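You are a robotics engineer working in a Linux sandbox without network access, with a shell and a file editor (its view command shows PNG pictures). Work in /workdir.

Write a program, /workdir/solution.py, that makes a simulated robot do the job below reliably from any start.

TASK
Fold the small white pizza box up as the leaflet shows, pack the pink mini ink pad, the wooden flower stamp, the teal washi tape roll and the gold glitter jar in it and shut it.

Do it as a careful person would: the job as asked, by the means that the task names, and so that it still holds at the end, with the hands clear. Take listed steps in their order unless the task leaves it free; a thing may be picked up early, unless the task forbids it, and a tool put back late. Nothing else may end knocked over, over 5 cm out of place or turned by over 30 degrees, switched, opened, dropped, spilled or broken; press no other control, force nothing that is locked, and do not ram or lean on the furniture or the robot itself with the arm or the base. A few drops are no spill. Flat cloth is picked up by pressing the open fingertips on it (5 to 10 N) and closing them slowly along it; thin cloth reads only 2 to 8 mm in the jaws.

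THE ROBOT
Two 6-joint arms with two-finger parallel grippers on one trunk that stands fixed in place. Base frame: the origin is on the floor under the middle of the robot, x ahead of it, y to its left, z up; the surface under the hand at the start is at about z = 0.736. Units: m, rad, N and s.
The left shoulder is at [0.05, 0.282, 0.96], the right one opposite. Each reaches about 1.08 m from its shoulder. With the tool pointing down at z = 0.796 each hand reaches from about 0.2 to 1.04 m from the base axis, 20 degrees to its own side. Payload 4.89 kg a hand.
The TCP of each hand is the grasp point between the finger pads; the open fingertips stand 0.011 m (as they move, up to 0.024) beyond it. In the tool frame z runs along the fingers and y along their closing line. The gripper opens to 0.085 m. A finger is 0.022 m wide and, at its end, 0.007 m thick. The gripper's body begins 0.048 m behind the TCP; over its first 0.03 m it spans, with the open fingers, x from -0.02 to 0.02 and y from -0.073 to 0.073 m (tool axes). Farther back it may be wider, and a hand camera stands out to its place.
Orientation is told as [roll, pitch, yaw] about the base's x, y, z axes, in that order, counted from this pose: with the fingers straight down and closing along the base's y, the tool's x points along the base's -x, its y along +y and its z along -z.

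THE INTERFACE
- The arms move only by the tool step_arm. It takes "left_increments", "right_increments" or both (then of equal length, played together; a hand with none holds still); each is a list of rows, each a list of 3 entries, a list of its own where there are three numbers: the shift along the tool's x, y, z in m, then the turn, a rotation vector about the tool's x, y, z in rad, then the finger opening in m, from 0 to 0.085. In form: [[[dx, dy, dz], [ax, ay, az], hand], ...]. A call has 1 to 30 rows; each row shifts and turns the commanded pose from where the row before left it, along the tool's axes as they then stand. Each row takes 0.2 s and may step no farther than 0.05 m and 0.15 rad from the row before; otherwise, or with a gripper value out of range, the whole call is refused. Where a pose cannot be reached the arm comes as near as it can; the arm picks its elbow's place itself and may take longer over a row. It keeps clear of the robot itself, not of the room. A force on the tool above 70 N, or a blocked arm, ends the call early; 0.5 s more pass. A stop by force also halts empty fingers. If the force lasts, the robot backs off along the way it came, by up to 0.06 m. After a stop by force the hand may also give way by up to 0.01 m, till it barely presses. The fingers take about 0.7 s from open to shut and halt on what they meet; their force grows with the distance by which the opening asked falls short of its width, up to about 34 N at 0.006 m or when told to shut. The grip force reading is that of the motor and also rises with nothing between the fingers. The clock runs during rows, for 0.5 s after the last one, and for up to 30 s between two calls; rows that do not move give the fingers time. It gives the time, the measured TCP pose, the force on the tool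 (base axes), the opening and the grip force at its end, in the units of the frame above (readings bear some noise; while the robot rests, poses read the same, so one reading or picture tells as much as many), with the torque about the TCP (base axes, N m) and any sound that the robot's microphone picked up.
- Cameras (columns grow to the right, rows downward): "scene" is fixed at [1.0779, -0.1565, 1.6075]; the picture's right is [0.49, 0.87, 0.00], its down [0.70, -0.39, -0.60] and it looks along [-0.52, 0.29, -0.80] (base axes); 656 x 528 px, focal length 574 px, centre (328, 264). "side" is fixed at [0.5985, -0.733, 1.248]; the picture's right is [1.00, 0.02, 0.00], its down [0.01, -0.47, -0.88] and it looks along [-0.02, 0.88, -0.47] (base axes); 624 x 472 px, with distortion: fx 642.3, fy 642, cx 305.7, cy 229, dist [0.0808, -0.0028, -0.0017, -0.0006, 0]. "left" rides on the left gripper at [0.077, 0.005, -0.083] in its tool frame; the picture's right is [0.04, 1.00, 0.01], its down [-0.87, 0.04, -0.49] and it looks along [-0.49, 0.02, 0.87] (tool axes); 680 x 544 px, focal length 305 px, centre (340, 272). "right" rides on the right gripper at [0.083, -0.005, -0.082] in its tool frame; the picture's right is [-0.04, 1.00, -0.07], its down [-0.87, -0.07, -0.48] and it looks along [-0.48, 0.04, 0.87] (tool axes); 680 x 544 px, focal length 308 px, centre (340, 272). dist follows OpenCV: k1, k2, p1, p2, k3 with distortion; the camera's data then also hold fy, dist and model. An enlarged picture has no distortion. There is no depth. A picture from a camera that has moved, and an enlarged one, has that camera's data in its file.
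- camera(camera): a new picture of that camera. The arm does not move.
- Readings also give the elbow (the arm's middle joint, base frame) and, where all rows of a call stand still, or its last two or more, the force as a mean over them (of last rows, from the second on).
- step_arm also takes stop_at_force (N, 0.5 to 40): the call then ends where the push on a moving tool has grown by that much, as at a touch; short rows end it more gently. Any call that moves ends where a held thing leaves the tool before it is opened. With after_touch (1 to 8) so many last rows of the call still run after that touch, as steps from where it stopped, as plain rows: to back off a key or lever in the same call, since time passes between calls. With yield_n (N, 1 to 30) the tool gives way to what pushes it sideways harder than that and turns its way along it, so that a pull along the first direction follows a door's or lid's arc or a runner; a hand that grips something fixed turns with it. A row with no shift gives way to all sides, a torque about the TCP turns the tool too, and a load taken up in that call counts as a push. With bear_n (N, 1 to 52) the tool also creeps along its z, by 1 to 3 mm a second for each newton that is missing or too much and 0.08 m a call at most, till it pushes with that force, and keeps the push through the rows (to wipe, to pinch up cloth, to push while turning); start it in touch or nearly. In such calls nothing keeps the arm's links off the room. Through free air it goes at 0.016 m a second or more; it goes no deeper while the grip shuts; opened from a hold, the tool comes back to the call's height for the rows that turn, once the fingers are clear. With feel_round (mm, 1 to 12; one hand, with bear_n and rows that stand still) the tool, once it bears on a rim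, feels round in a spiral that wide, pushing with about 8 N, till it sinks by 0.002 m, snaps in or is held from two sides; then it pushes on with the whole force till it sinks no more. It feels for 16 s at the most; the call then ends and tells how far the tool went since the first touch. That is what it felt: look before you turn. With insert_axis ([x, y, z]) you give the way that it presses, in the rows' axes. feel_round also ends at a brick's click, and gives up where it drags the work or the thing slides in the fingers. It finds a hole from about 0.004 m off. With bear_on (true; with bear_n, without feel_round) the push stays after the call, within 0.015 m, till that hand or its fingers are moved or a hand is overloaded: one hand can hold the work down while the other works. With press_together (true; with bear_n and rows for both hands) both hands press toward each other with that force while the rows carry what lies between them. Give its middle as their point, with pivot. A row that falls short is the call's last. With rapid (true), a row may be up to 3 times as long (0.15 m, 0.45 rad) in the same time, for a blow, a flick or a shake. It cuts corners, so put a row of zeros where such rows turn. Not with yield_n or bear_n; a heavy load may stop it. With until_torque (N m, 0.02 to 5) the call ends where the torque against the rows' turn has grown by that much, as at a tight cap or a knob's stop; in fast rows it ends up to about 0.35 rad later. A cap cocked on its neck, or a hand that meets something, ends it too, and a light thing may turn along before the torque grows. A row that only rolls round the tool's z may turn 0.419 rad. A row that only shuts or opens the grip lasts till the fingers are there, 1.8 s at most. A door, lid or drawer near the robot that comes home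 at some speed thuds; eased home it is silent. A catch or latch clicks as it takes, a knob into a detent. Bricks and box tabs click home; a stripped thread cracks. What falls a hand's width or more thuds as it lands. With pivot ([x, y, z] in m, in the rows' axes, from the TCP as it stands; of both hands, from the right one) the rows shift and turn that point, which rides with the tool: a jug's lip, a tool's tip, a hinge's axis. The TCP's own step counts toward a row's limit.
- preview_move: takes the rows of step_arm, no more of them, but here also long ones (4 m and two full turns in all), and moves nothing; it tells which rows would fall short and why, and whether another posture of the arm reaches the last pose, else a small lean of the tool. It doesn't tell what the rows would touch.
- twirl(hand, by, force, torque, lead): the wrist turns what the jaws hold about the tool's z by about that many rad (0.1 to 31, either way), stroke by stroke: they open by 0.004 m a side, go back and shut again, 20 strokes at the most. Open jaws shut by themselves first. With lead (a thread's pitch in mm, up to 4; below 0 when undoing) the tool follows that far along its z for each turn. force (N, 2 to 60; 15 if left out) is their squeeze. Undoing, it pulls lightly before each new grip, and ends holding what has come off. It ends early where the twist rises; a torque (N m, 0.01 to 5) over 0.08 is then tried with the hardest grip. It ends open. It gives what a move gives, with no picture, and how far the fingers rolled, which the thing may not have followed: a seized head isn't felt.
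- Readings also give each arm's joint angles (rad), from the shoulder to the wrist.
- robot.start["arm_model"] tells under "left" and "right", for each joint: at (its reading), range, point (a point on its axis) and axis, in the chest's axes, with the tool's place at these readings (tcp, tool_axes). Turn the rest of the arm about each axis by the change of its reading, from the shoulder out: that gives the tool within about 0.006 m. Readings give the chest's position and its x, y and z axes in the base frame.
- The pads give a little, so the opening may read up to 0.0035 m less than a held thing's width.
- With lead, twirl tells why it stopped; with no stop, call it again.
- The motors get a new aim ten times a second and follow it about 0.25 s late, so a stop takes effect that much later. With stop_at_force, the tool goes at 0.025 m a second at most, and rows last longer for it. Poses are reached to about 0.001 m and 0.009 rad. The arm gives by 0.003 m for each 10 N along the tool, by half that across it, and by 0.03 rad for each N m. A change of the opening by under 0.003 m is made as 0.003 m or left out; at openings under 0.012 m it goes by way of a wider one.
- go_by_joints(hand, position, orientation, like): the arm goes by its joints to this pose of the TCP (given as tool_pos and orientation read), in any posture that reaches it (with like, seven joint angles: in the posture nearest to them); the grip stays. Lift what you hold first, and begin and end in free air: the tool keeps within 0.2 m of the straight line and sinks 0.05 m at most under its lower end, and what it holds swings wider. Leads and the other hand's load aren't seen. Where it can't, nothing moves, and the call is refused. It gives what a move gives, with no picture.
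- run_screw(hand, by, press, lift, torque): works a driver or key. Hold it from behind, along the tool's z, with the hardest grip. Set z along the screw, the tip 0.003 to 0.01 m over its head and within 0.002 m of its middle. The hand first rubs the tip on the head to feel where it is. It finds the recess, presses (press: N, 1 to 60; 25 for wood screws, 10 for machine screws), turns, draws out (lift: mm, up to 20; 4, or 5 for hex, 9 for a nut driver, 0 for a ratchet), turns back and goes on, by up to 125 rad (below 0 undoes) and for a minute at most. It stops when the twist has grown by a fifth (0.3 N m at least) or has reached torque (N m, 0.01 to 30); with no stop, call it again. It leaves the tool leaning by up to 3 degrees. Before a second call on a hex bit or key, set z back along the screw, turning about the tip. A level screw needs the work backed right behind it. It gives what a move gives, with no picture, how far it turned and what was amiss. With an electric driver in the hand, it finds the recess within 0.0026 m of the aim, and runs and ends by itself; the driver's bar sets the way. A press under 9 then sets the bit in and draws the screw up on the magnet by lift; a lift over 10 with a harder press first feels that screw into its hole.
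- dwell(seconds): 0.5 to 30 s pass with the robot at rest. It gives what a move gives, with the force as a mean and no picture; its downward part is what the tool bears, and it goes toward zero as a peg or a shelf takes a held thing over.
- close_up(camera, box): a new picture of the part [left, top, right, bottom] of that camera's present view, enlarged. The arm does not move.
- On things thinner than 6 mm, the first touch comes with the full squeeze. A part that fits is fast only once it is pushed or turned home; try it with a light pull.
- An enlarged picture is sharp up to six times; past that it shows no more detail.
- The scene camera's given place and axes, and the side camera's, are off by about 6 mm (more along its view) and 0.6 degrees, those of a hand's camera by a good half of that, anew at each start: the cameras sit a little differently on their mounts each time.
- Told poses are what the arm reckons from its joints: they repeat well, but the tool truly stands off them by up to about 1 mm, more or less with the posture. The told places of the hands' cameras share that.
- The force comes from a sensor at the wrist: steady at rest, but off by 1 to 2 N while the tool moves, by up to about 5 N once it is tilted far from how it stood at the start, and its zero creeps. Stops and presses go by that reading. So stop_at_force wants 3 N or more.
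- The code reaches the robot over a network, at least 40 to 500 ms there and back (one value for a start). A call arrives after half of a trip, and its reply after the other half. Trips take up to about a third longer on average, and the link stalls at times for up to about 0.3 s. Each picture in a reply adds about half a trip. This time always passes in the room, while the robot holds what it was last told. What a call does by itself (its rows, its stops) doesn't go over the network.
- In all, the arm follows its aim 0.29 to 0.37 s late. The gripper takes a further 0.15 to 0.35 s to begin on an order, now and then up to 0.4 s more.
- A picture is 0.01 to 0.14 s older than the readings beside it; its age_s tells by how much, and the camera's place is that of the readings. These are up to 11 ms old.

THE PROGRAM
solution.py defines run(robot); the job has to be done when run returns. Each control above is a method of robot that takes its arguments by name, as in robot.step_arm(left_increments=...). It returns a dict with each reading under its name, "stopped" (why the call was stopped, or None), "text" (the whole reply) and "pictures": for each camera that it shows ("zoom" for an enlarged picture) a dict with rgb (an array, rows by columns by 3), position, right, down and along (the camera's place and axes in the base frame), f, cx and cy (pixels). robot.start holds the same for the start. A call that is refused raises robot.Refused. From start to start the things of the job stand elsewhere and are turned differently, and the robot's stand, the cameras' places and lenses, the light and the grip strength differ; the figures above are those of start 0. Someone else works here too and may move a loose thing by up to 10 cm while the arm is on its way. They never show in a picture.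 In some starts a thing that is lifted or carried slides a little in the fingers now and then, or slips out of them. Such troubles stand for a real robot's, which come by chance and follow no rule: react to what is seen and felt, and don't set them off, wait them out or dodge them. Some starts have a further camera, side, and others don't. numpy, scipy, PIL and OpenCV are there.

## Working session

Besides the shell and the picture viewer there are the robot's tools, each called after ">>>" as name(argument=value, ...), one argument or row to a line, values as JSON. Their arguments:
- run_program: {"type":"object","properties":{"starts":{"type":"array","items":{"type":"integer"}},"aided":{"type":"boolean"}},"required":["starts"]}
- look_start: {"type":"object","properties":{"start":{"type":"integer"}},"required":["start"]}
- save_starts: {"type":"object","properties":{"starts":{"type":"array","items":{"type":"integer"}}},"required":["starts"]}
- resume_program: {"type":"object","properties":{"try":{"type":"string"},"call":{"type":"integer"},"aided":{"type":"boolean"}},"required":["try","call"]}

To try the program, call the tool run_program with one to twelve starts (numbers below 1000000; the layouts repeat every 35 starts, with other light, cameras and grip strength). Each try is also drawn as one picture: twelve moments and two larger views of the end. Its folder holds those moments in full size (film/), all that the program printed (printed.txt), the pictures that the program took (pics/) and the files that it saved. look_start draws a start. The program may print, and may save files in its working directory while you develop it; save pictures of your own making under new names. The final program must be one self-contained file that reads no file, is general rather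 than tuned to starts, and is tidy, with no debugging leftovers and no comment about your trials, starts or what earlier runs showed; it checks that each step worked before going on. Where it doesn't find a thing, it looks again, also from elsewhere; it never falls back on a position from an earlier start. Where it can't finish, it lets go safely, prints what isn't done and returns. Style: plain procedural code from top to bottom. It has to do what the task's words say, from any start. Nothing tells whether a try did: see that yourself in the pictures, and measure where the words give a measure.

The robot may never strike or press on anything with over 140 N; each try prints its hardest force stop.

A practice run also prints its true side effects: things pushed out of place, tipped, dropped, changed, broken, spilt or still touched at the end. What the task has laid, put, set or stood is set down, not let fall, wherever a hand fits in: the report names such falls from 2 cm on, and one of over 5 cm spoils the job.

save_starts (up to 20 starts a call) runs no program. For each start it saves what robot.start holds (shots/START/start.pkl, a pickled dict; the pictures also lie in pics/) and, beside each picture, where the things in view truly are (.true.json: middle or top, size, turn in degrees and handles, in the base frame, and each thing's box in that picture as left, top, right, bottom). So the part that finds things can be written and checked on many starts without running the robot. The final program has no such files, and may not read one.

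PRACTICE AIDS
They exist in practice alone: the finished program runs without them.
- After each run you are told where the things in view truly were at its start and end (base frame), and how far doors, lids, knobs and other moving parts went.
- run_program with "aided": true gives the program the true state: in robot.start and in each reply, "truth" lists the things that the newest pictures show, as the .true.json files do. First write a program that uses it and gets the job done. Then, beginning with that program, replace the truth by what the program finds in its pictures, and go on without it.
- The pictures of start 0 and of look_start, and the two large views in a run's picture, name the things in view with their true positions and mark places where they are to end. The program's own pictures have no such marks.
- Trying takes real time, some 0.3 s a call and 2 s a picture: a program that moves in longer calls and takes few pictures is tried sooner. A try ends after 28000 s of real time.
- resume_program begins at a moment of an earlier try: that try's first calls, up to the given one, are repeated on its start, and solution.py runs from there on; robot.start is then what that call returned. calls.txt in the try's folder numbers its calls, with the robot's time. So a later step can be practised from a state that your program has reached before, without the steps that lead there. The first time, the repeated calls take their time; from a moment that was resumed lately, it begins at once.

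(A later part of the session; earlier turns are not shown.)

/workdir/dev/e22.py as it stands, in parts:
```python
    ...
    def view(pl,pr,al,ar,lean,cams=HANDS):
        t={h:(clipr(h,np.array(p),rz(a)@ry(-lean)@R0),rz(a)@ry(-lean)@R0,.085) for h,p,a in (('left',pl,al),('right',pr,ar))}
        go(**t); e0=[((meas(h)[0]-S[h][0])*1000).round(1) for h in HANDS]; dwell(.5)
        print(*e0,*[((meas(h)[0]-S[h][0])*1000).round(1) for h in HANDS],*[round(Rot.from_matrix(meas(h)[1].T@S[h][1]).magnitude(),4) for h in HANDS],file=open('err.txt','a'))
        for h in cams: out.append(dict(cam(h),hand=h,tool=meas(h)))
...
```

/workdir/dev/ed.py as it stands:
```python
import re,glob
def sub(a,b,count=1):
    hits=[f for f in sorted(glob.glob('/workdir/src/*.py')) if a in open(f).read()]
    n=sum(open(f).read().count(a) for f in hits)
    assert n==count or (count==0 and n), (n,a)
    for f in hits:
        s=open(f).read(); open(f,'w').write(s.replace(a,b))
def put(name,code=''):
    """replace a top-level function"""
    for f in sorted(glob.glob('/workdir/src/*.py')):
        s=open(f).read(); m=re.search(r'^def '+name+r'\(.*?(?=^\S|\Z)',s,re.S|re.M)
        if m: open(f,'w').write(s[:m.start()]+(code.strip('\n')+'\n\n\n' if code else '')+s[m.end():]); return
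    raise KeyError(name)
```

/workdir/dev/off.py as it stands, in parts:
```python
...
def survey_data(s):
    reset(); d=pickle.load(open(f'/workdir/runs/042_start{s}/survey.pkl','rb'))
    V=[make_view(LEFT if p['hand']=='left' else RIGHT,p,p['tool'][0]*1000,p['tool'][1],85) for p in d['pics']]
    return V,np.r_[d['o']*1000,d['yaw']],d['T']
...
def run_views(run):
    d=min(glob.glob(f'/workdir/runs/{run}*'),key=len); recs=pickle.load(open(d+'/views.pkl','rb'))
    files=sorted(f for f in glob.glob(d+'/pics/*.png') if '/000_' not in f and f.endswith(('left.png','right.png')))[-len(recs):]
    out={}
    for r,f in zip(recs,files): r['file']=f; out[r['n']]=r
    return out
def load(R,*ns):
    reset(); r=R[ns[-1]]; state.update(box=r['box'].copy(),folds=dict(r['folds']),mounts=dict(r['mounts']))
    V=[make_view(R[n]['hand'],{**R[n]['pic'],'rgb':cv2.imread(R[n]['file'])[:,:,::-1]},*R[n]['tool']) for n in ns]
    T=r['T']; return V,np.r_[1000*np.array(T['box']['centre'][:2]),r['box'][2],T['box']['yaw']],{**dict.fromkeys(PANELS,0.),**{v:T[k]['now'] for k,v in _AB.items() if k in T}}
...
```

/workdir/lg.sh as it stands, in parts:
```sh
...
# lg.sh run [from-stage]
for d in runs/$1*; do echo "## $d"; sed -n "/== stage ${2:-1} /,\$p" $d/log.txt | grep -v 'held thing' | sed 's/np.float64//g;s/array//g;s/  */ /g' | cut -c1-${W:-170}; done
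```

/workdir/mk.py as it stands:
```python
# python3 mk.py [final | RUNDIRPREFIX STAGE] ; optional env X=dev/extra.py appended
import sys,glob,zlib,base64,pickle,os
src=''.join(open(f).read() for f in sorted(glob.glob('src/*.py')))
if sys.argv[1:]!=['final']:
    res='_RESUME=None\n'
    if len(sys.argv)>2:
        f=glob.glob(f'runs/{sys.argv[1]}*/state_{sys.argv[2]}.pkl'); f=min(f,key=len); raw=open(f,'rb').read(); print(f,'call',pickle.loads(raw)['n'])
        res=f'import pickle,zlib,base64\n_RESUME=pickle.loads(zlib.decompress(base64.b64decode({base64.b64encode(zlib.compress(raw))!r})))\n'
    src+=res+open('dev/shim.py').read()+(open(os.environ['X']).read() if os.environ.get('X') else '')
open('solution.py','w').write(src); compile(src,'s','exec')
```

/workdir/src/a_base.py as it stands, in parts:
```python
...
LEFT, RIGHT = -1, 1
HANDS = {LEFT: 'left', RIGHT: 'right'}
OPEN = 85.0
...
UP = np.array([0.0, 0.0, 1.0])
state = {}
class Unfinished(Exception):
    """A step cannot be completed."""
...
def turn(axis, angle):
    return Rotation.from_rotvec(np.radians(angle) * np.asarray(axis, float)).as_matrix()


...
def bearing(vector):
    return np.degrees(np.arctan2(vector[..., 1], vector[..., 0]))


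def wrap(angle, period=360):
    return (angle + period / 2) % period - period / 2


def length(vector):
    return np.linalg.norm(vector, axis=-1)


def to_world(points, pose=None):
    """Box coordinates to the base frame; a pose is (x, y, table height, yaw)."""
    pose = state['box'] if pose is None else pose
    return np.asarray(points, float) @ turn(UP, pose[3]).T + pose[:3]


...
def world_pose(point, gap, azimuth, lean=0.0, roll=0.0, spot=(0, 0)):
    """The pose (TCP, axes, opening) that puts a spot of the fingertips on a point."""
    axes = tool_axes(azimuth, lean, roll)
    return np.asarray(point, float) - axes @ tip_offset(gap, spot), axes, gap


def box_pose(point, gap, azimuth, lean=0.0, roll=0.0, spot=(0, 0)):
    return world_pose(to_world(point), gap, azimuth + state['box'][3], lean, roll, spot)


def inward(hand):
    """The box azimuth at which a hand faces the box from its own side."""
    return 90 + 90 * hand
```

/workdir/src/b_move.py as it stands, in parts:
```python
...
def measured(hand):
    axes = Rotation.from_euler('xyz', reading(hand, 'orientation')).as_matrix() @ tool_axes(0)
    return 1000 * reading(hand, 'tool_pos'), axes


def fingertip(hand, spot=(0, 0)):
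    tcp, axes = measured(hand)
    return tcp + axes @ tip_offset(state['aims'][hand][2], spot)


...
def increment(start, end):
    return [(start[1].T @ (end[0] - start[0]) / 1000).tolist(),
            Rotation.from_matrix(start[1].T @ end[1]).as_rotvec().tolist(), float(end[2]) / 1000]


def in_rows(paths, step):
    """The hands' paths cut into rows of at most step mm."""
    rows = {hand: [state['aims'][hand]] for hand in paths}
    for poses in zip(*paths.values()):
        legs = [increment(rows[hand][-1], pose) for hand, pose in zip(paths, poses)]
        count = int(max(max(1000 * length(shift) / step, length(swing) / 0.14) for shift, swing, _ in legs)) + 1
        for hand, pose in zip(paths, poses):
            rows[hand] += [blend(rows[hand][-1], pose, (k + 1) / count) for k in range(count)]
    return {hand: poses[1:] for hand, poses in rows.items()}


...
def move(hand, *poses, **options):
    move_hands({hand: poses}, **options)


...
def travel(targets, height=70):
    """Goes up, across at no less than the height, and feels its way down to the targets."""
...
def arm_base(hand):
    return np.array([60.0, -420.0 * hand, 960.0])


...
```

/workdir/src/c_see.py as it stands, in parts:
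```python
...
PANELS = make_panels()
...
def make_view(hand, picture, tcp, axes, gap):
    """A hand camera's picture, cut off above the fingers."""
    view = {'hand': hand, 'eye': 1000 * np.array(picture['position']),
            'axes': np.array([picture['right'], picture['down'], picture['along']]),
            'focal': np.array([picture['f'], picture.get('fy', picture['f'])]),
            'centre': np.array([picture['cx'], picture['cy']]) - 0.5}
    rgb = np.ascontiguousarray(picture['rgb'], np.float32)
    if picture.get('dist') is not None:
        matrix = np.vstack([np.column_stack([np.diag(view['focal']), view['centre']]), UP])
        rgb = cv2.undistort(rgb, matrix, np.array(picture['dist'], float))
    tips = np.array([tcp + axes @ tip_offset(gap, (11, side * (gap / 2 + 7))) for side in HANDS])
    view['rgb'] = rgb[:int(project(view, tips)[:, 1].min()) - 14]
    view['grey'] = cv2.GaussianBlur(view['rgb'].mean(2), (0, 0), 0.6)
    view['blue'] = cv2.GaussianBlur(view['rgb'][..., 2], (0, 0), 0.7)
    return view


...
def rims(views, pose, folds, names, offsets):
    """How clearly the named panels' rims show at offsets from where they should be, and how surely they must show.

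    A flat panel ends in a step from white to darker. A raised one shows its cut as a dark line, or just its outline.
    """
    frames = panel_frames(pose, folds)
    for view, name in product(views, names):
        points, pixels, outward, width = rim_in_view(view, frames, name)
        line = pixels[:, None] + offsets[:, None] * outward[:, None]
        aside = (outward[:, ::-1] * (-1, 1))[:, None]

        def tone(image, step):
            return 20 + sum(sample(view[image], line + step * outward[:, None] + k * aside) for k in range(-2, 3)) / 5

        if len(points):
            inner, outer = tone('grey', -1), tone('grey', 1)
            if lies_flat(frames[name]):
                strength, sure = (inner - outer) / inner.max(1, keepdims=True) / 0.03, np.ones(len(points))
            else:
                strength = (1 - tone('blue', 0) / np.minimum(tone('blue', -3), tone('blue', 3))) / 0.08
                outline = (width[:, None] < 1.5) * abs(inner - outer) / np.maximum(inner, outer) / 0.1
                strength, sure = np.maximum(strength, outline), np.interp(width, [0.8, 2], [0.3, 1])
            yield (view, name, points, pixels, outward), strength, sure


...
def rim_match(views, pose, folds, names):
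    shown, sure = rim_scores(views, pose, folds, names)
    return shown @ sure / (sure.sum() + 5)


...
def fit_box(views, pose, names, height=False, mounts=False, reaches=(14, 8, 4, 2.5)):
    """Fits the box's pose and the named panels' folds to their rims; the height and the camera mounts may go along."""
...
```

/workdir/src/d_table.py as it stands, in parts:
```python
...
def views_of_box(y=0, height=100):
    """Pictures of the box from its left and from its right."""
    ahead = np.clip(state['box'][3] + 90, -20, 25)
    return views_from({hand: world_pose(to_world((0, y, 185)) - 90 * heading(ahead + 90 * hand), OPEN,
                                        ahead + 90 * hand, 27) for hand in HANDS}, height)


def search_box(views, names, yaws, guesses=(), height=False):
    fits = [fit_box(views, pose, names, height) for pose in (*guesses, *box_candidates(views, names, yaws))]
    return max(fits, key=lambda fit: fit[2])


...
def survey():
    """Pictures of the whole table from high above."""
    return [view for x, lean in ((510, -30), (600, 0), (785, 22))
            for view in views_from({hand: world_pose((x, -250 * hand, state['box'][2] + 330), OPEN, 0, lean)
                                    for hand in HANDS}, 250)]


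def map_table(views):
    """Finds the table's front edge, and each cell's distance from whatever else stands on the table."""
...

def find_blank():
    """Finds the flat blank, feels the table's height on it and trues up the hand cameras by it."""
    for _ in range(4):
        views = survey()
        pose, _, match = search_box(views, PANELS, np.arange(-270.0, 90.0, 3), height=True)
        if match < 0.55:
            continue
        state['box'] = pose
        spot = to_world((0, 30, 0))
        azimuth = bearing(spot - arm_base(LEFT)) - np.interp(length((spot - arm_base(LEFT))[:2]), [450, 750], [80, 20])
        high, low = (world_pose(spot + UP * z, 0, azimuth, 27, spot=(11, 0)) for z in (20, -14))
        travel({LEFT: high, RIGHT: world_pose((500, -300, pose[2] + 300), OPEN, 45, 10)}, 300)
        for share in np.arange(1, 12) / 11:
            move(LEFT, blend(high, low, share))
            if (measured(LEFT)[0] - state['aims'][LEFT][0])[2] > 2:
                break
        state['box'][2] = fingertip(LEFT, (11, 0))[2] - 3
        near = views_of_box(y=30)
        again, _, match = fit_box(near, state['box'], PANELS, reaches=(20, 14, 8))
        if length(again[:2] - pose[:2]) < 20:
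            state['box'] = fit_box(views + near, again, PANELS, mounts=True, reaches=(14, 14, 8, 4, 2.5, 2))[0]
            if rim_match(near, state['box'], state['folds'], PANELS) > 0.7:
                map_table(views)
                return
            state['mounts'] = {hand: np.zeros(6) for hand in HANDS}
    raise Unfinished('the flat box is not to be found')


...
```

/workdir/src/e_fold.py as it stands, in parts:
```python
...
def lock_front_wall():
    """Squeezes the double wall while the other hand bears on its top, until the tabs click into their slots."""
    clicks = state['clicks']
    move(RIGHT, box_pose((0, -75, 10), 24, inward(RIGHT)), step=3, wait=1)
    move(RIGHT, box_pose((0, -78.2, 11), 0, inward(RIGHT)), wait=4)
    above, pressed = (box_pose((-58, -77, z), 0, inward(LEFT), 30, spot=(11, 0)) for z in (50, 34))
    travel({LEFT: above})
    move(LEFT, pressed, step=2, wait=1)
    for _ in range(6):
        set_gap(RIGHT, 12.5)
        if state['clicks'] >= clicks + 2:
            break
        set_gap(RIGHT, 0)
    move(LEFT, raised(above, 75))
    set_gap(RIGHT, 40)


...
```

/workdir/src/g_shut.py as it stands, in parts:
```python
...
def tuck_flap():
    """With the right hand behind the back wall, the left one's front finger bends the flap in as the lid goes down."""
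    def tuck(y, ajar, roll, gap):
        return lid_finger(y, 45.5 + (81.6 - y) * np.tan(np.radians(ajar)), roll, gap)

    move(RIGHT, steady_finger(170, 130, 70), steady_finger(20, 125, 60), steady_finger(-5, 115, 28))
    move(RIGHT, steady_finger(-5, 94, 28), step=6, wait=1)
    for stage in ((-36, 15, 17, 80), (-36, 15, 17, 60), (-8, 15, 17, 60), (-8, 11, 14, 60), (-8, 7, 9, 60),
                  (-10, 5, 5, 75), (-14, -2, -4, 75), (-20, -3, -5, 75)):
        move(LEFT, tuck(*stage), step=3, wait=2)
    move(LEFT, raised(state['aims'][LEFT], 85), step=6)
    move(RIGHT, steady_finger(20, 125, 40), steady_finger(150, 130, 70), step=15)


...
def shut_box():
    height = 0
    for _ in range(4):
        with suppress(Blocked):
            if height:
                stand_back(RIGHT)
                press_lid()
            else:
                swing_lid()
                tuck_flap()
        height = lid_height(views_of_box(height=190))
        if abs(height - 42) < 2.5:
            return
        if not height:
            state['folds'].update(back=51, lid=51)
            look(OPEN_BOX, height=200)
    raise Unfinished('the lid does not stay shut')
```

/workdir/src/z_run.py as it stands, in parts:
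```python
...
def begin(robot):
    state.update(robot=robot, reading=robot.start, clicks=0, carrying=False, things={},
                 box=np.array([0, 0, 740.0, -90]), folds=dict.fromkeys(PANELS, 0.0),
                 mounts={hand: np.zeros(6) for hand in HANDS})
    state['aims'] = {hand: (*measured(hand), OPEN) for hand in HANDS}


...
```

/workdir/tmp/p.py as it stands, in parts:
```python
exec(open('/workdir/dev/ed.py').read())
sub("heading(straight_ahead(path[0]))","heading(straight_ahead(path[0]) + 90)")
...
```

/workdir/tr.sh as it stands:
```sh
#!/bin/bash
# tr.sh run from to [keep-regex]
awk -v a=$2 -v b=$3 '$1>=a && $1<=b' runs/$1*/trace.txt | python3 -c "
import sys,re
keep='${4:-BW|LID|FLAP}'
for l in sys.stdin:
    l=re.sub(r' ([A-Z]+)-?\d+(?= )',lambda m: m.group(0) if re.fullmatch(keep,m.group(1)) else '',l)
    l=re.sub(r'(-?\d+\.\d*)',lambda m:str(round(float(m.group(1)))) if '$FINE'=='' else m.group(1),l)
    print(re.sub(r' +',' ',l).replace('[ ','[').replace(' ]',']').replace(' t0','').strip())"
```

```bash
cd /workdir && python3 - <<'E'
exec(open('dev/ed.py').read())
sub("""    view['blue'] = cv2.GaussianBlur(view['rgb'][..., 2], (0, 0), 0.7)
""","""    view['red'], _, view['blue'] = cv2.split(cv2.GaussianBlur(view['rgb'], (0, 0), 0.7))
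""")
sub("""                strength = (1 - tone('blue', 0) / np.minimum(tone('blue', -3), tone('blue', 3))) / 0.08
""","""                red, blue = (np.array([tone(image, step) for step in (0, -3, 3)]) for image in ('red', 'blue'))
                dark, brown = (1 - values[0] / values[1:].min(0) for values in (blue, blue / red))
""")
sub("""strength, sure = np.maximum(strength, outline), np.interp""","""strength, sure = np.max([dark / 0.08, brown / 0.05, outline], 0), np.interp""")
sub("as a dark line,","as a brown line,")
E
time python3 tmp/q2.py 050
```

```text
050_start13 F67/18 F87/42 F88/38 F87/40 F87/41 F83/43 F86/43 F87/42 F86/42 F81/51 L86/47 L81/42 O80/29 O80/29 O76/26 O76/27 O82/30 O79/29 O75/24 O76/24 O74/23
050_start36 F91/43 F90/48 F89/43 F87/37 F86/42 F83/37 F85/39 F87/40 F82/41 L90/46 L90/43 O89/29 O89/29 O86/28 O86/30 O86/31 O87/33 O84/29 O85/27 O86/38 O80/40 O80/39 O83/40 O80/38 O79/54 O82/57 O81/55 O80/52 O80/54 O79/53 O79/55 O79/56 O79/57 O81/56
050_start43 F90/49 F89/33 F88/38 F88/37 F83/35 F85/38 F86/36 F82/55
050_start50 F52/21 F82/29 F16/20 F81/47 F86/45 F85/45 F87/39 F84/37 F84/38 F81/41 F83/41 F85/41 F84/40 F82/45 F76/40 L75/41 L76/42 O80/28 O80/28 O78/27 O80/30 O82/28 O83/33 O82/24 O85/23 O88/38 O87/42 O86/41 O86/40 O84/39 O80/38
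050_start66 
real	1m22.951s
user	2m36.224s
sys	0m0.359s
```

```bash
cd /workdir && grep -n "brown" src/c_see.py && grep -h "search_box" runs/04[3-6]*/log.txt runs/050*/log.txt | awk '$1=="[12"||$1=="[13"||$1=="[14"||$1=="[11"' | cut -c1-110 | sed 's/np.float64//;s/array//;s/  */ /g'; ./tr.sh 050_start66 1 16 X; cat > tmp/q3.py <<'E'
exec(open('/workdir/dev/off.py').read())
for run in ('050_start66','050_start13','050_start36','050_start43','050_start50','046_start31','046_start22','046_start3'):
    R=run_views(run); ns=sorted(R)[:6]; V,p,f=load(R,*ns); T=R[ns[-1]]['T']['box']
    p[2]=1000*T['foot_top_z'][0]
    r=fit_box(V,p,PANELS,height=True); 
    r2=fit_box(V,p,PANELS,height=True,mounts=True,reaches=(14,14,8,4,2.5,2))
    print(run,p,r[0]-p,round(r[2],2),r2[0]-p,round(r2[2],2))
E
python3 tmp/q3.py
```

```text
148:    A flat panel ends in a step from white to darker. A raised one shows its cut as a brown line, or just its outline.
165:                dark, brown = (1 - values[0] / values[1:].min(0) for values in (blue, blue / red))
167:                strength, sure = np.max([dark / 0.08, brown / 0.05, outline], 0), np.interp(width, [0.8, 2], [0.3, 1])
[12 10s] search_box (([ 529.4, 178.1, 736.3, -103. ]), (0.7641292563588434))
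[12 12s] search_box (([650.8, 171.3, 742.3, 57.2]), (0.7965631436738967))
[12 11s] search_box (([815.9, 207.8, 751.5, -4.9]), (0.6691265566966168))
[12 10s] search_box (([397.1, 113.9, 738.3, -98.5]), (0.907301203562363))
[12 11s] search_box (([ 780.3, 180.1, 735.4, -140.3]), (0.8420228818624826))
[12 13s] search_box (([650.2, 171.4, 741. , 57.4]), (0.7817374115113965))
[12 11s] search_box (([397. , 113.9, 738.3, -98.5]), (0.899279897260218))
[12 12s] search_box (([802.6, 170. , 750.9, -16.5]), (0.9208898530685226))
[12 11s] search_box (([ 780.4, 179.9, 735.7, -140.3]), (0.8324695717137918))
[12 11s] search_box (([419.5, 82.1, 748.9, -51.7]), (0.85498665232546))
[12 12s] search_box (([432.9, 289.1, 737.3, -87.8]), (0.7447652409764242))
[12 12s] search_box (([666.7, 175.1, 735.6, 35.3]), (0.7698593652764117))
[12 12s] search_box (([820.3, 186. , 729.2, -16.9]), (0.6407336031916939))
1 l[-250 510 330] F[0 1 0] g85 r[250 510 330] F[0 2 1] g85 true [-173 804 10] y-17
2 true [-173 804 10] y-17
5 l[-250 600 330] F[0 -1 -1] g85 r[251 600 330] F[0 0 0] g85 true [-173 804 10] y-17
6 true [-173 804 10] y-17
9 l[-250 785 330] F[0 -1 -1] g85 r[250 785 330] F[0 -1 -1] g85 true [-173 804 10] y-17
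10 true [-173 804 10] y-17
13 l[3 28 311] F[0 0 0] g0 r[-165 -558 300] F[0 0 0] g85 true [-12 -17 21] y-17
14 l[9 26 28] F[1 0 1] g0 r[-165 -558 300] F[0 0 0] g85 true [-12 -17 21] y-17
15 l[9 26 28] F[0 -1 1] g12 true [-12 -17 21] y-17
16 l[8 27 220] F[0 0 -1] g12 true [-12 -17 21] y-17
050_start66 [804. 173. 749. -17.] [ 3.63 -0.03  1.35  1.87] 0.64 [ 2.56 -0.11 -2.14  0.52] 0.96
050_start13 [ 782.  181.  731. -140.] [-1.59 -1.07  4.65 -0.34] 0.83 [ 1.94 -0.52 -0.8  -0.4 ] 0.87
050_start36 [420.  78. 747. -52.] [-0.52  4.09  1.95  0.28] 0.86 [-0.85  1.12  0.9   0.31] 0.93
050_start43 [429. 288. 743. -88.] [ 3.84  1.14 -5.69  0.2 ] 0.74 [1.2  0.95 1.76 0.34] 0.93
050_start50 [668. 178. 732.  35.] [-1.28 -2.96  3.56  0.33] 0.77 [ 2.42 -0.53 -0.1   0.3 ] 0.86
046_start31 [804. 173. 749. -17.] [-1.43 -2.97  1.88  0.52] 0.92 [ 0.85 -1.62 -1.97  0.48] 0.93
046_start22 [645. 168. 747.  57.] [ 5.17  3.45 -5.98  0.36] 0.78 [ 0.49 -0.81  0.93  0.27] 0.96
046_start3 [398. 110. 740. -98.] [-1.    3.95 -1.69 -0.48] 0.9 [ 0.43  1.82  2.36 -0.46] 0.93
```

```bash
cd /workdir && cat > tmp/q4.py <<'E'
import os
os.environ['OMP_NUM_THREADS']='1';os.environ['OPENBLAS_NUM_THREADS']='1'
exec(open('/workdir/dev/off.py').read())
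cv2.setNumThreads(1)
from multiprocessing import Pool
def job(run):
    if isinstance(run,int):
        V,p,T=survey_data(run); p=p.copy(); p[2]=1000*T['box']['foot_top_z'][0] if 'box' in T else p[2]
    else:
        R=run_views(run); ns=sorted(R)[:6]; V,p,f=load(R,*ns); T=R[ns[-1]]['T']['box']; p[2]=1000*T['foot_top_z'][0]
    state['box']=np.array([0,0,740.,-90])
    a=search_box(V,PANELS,np.arange(-270.,90,3))
    r2=fit_box(V,a[0],PANELS,height=True,mounts=True,reaches=(20,14,14,8,4,2.5))
    return f"{run} z{p[2]:.0f} {wrap(a[0]-p)} {a[2]:.2f} {wrap(r2[0]-p)} {r2[2]:.2f}"
runs=[d.split('/')[1] for d in sorted(glob.glob('runs/*/views.pkl')) if d[5:8] not in ('048','049')]+[3,8,13,22,27,31]
with Pool(2) as P:
    for l in P.imap(job,runs): print(l)
E
time python3 tmp/q4.py
```

```text
043_start0 z735 [ 0.7  -1.21  5.    0.25] 0.67 [-0.01  0.84  1.16  0.09] 0.86
043_start22 z747 [ 4.48  3.97 -7.    0.36] 0.76 [ 0.22 -1.06  0.92  0.25] 0.96
043_start27 z747 [-0.95  8.67 -7.    1.19] 0.49 [ 1.47  0.27 -2.68 -0.19] 0.88
043_start3 z740 [-0.62  2.84  0.   -0.61] 0.86 [ 0.08  1.46  2.21 -0.47] 0.94
045_start22 z747 [ 4.91  3.68 -7.    0.4 ] 0.76 [ 0.48 -0.88  1.18  0.25] 0.96
045_start3 z740 [-0.55  2.99  0.   -0.64] 0.86 [ 0.07  1.94  2.06 -0.56] 0.94
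045_start31 z749 [ 5.42  4.56 -9.   -0.14] 0.64 [ 1.54 -1.92 -2.3   0.5 ] 0.94
046_start13 z731 [-3.51 -3.25  9.   -0.28] 0.69 [ 2.06 -0.27 -0.41 -0.36] 0.87
046_start22 z747 [ 4.5   3.92 -7.    0.38] 0.76 [ 0.46 -0.92  1.04  0.26] 0.96
046_start3 z740 [-0.53  2.9   0.   -0.58] 0.86 [ 0.43  1.76  2.28 -0.46] 0.93
046_start31 z749 [ 5.6   3.72 -9.   -0.07] 0.65 [ 0.52 -1.68 -2.05  0.49] 0.93
050_start13 z731 [-3.48 -3.09  9.   -0.16] 0.71 [ 1.89 -0.62 -0.54 -0.4 ] 0.87
050_start36 z747 [-0.48  0.97 -7.    0.16] 0.59 [-0.59  0.98  0.93  0.31] 0.93
050_start43 z743 [ 5.58  1.14 -3.    0.3 ] 0.74 [1.12 0.91 1.65 0.33] 0.93
050_start50 z732 [-3.22 -3.83  8.    0.14] 0.63 [ 2.58 -0.56  0.05  0.29] 0.86
050_start66 z749 [10.08  5.67 -9.    0.98] 0.61 [ 2.25  0.01 -2.38  0.53] 0.96
3 z740 [-1.21  1.59  0.   -0.01] 0.72 [-0.6  -0.15  0.71 -0.02] 0.95
8 z743 [-0.57  0.05 -3.    0.14] 0.55 [ 0.57 -0.14  0.74  0.02] 0.88
13 z731 [-1.26 -1.68  9.   -0.13] 0.56 [ 0.12  0.72  0.04 -0.05] 0.88
22 z747 [ 6.73  1.91 -7.    0.5 ] 0.58 [0.72 0.15 1.72 0.07] 0.97
27 z747 [ 0.1   6.62 -7.   -0.37] 0.41 [ 0.33 -0.   -1.14  0.12] 0.90
31 z749 [ 2.91  3.08 -9.    0.12] 0.50 [-0.31 -0.13 -0.65  0.15] 0.94
real	1m0.844s
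user	1m56.463s
sys	0m1.875s
```

```bash
cd /workdir && sed -i 's/np.arange(-270.,90,3))/np.arange(-270.,90,3),height=True)/; s/reaches=(20,14,14,8,4,2.5)/reaches=(20,14,14,8,4,2.5,2)/' tmp/q4.py && python3 tmp/q4.py | cut -c1-120
```

```text
043_start0 z735 [ 0.44 -0.95  1.33 -0.02] 0.76 [-0.11  0.85  1.14  0.08] 0.86
043_start22 z747 [ 5.77  3.25 -4.72  0.2 ] 0.79 [ 0.11 -0.91  0.87  0.25] 0.96
043_start27 z747 [-7.08  3.78  4.54  0.09] 0.67 [ 1.62  0.25 -2.57 -0.2 ] 0.88
043_start3 z740 [-0.95  3.85 -1.73 -0.49] 0.90 [ 0.01  1.62  2.23 -0.46] 0.94
045_start22 z747 [ 5.19  3.49 -5.79  0.33] 0.78 [ 0.48 -0.79  1.1   0.25] 0.96
045_start3 z740 [-0.91  4.21 -1.87 -0.54] 0.91 [ 0.01  2.03  2.16 -0.56] 0.94
045_start31 z749 [-1.86 -2.97  2.23  0.4 ] 0.92 [ 1.7  -1.99 -2.13  0.51] 0.93
046_start13 z731 [-1.67 -0.89  4.41 -0.3 ] 0.84 [ 2.18 -0.17 -0.58 -0.35] 0.87
046_start22 z747 [ 5.18  3.44 -5.96  0.36] 0.78 [ 0.49 -0.74  0.94  0.26] 0.96
046_start3 z740 [-0.97  3.94 -1.67 -0.48] 0.90 [ 0.42  1.85  2.35 -0.47] 0.93
046_start31 z749 [-1.43 -2.98  1.88  0.52] 0.92 [ 0.84 -1.68 -1.94  0.48] 0.93
050_start13 z731 [-1.61 -1.07  4.65 -0.33] 0.83 [ 1.97 -0.53 -0.77 -0.4 ] 0.87
050_start36 z747 [-0.53  4.09  1.94  0.28] 0.85 [-0.83  1.09  0.91  0.31] 0.93
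050_start43 z743 [ 3.87  1.14 -5.68  0.2 ] 0.74 [1.12 0.7  1.71 0.34] 0.93
050_start50 z732 [-1.27 -2.94  3.56  0.33] 0.77 [ 2.41 -0.57 -0.08  0.3 ] 0.86
050_start66 z749 [ 16.28  12.96 -19.8    0.13] 0.64 [ 2.    0.12 -2.8   0.54] 0.96
3 z740 [-1.79  2.66 -2.37  0.  ] 0.78 [-0.59 -0.17  0.72 -0.02] 0.95
8 z743 [ 0.14  2.01  2.39 -0.14] 0.66 [ 0.58 -0.13  0.69  0.02] 0.88
13 z731 [ 0.51 -1.74  3.01 -0.15] 0.77 [ 0.11  0.71 -0.02 -0.05] 0.88
22 z747 [ 5.92  2.75 -4.22  0.1 ] 0.60 [0.76 0.13 1.72 0.07] 0.97
27 z747 [-2.55  2.82  1.51  0.24] 0.52 [ 0.33  0.05 -1.19  0.11] 0.90
31 z749 [ 0.04 -2.17 -0.42  0.18] 0.82 [-0.25 -0.16 -0.65  0.15] 0.94
```

```bash
cd /workdir && python3 - <<'E'
exec(open('dev/ed.py').read())
put('blend','''
def swing(start, end):
    """The turn about the vertical, by way of the robot's front, and the tilt that lead from one pose to another."""
    before, after = (wrap(bearing(pose[1][:, 1]) - 100) for pose in (start, end))
    return after - before, np.degrees(Rotation.from_matrix(start[1].T @ turn(UP, before - after) @ end[1]).as_rotvec())


def blend(start, end, share):
    yaw, tilt = swing(start, end)
    return start[0] + share * (end[0] - start[0]), turn(UP, share * yaw) @ start[1] @ turn(tilt, share), end[2]
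''')
sub("""        legs = [increment(rows[hand][-1], pose) for hand, pose in zip(paths, poses)]
        count = int(max(max(1000 * length(shift) / step, length(swing) / 0.14) for shift, swing, _ in legs)) + 1
""","""        legs = [(rows[hand][-1], pose) for hand, pose in zip(paths, poses)]
        count = int(max(max(length(b[0] - a[0]) / step, length(np.r_[swing(a, b)]) / 7.5) for a, b in legs)) + 1
""")
put('find_blank','''
def feel_table_height():
    """Lowers a fingertip onto the blank until the arm gives."""
    spot = to_world((0, 30, 0))
    azimuth = bearing(spot - arm_base(LEFT)) - np.interp(length((spot - arm_base(LEFT))[:2]), [450, 750], [80, 20])
    high, low = (world_pose(spot + UP * z, 0, azimuth, 27, spot=(11, 0)) for z in (17, -11))
    with suppress(Blocked):
        travel({LEFT: high, RIGHT: world_pose((500, -300, spot[2] + 300), OPEN, 45, 10)}, 300)
        for share in np.arange(1, 10) / 9:
            move(LEFT, blend(high, low, share))
            if (measured(LEFT)[0] - state['aims'][LEFT][0])[2] > 2:
                return fingertip(LEFT, (11, 0))[2] - 3
    return None


def find_blank():
    """Finds the flat blank, feels the table's height on it and trues up the hand cameras by it."""
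    reaches = (20, 14, 14, 8, 4, 2.5, 2)
    for _ in range(4):
        state['mounts'] = {hand: np.zeros(6) for hand in HANDS}
        views = survey()
        pose = search_box(views, PANELS, np.arange(-270.0, 90.0, 3), height=True)[0]
        pose, _, match = fit_box(views, pose, PANELS, height=True, mounts=True, reaches=reaches)
        if match < 0.65:
            continue
        state['box'] = pose
        felt = feel_table_height()
        pose[2] = felt or pose[2]
        near = views_of_box(y=30)
        state['box'] = fit_box(views + near, pose, PANELS, mounts=True, reaches=reaches[2:])[0]
        if felt and min(rim_match(some, state['box'], state['folds'], PANELS) for some in (views, near)) > 0.68:
            map_table(views)
            return
    raise Unfinished('the flat box is not to be found')
''')
sub("""    travel({LEFT: above})
    move(LEFT, pressed""","""    travel({LEFT: box_pose((-85, 30, 70), 0, inward(LEFT), 30)})
    travel({LEFT: above})
    move(LEFT, pressed""")
sub("(-14, -2, -4, 75), (-20, -3, -5, 75))","(-14, -2, -4, 75), (-20, -2, -4, 75))")
sub("if abs(height - 42) < 2.5:","if 0 < height < 44.5:")
sub("""folds=dict.fromkeys(PANELS, 0.0),
                 mounts={hand: np.zeros(6) for hand in HANDS})""","folds=dict.fromkeys(PANELS, 0.0))")
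E
for r in 050_start13 050_start36 050_start50; do n=$(grep -m1 "click" runs/$r/log.txt | sed 's/\[\([0-9]*\).*/\1/'); echo $r $n; ./tr.sh $r $((n-6)) $((n+3)) 'WT|IW'; done
```

```text
050_start13 192
186 r[0 -75 13] F[-2 5 2] g12 o33 WT48 IW125 true [1 1 3] y-86
187 l[-48 -77 71] F[0 -1 1] g0 WT58 IW121 true [2 2 3] y-87
188 l[-48 -77 56] F[0 -2 1] g0 WT59 IW121 true [2 2 3] y-87
189 l[-48 -76 50] F[0 -8 26] g0 WT60 IW120 true [2 2 3] y-87
190 r[1 -76 11] F[-1 4 0] g13 o24 WT69 IW105 true [3 1 3] y-87
191 r[1 -77 11] F[2 3 0] g9 o25 WT72 IW109 true [2 2 3] y-87
192 r[0 -77 11] F[0 0 0] g12 o21 WT80 IW99 true [2 2 3] y-87
193 l[-48 -76 76] F[0 -2 0] g0 WT79 IW100 true [2 1 3] y-87
194 r[0 -77 11] F[0 0 0] g40 WT79 IW100 true [2 1 3] y-87
195 l[-85 0 174] F[0 -2 0] g85 r[86 0 176] F[0 1 -1] g85 WT79 IW100 true [2 1 3] y-87
050_start36 189
183 r[0 -74 9] F[0 6 0] g16 o35 WT40 IW126 true [1 1 2] y-86
184 l[-49 -77 70] F[1 0 0] g0 WT58 IW121 true [1 1 4] y-86
185 l[-48 -77 55] F[1 0 1] g0 WT58 IW121 true [1 1 4] y-86
186 l[-48 -76 50] F[1 -6 36] g0 o7 WT60 IW119 true [1 1 2] y-86
187 r[-1 -75 12] F[1 4 0] g13 o32 WT70 IW102 true [1 1 2] y-86
188 r[-1 -77 12] F[-1 2 2] g9 o31 WT71 IW109 true [1 2 2] y-86
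189 r[-1 -77 11] F[0 -1 0] g12 o28 WT83 IW98 true [1 2 2] y-86
190 l[-49 -77 75] F[2 -1 0] g0 WT81 IW98 true [1 1 2] y-86
191 r[-1 -77 11] F[0 -1 0] g40 WT81 IW98 true [1 1 2] y-86
192 l[-84 0 173] F[2 0 0] g85 r[85 2 175] F[-1 -1 0] g85 WT81 IW98 true [1 1 2] y-86
050_start50 247
241 r[1 -75 13] F[-1 4 2] g14 o32 WT43 IW125 true [0 0 2] y-82
242 l[-49 -77 70] F[0 0 -1] g0 WT58 IW121 true [0 2 3] y-83
243 l[-49 -77 56] F[0 0 -1] g0 WT59 IW120 true [0 2 3] y-82
244 l[-49 -77 50] F[0 -6 28] g0 WT60 IW120 true [0 2 2] y-83
245 r[1 -76 11] F[0 2 0] g12 o25 WT69 IW108 true [0 2 2] y-83
246 r[1 -77 11] F[-1 5 0] g9 o26 WT72 IW109 true [0 1 2] y-83
247 r[0 -78 12] F[0 1 0] g12 o23 WT79 IW99 true [1 1 2] y-83
248 l[-50 -77 75] F[0 0 0] g0 WT79 IW99 true [0 1 2] y-83
249 r[1 -78 12] F[-1 1 0] g40 WT79 IW99 true [0 1 2] y-83
250 l[-85 0 173] F[0 0 -1] g85 r[85 1 176] F[-1 0 0] g85 WT79 IW99 true [0 1 2] y-83
```

```bash
cd /workdir && sed -i 's|length(np.r_\[swing(a, b)\]) / 7.5|length(np.r_[swing(a, b)]) / 7|' src/b_move.py
python3 mk.py && python3 - <<'E'
exec(open('/workdir/dev/off.py').read())
rng=np.random.default_rng(0); worst=0
for _ in range(2000):
    a,b=(world_pose(np.zeros(3),0,rng.uniform(-130,150),rng.uniform(-30,35),rng.uniform(-30,30)) for _ in range(2))
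    state['aims']={1:a}; r=in_rows({1:[b]},40)[1]
    assert np.allclose(r[-1][1],b[1]); worst=max(worst,max(length(increment(p,q)[1]) for p,q in zip([a]+r,r)))
print(worst)
E
```

```text
0.1425177305470689
```

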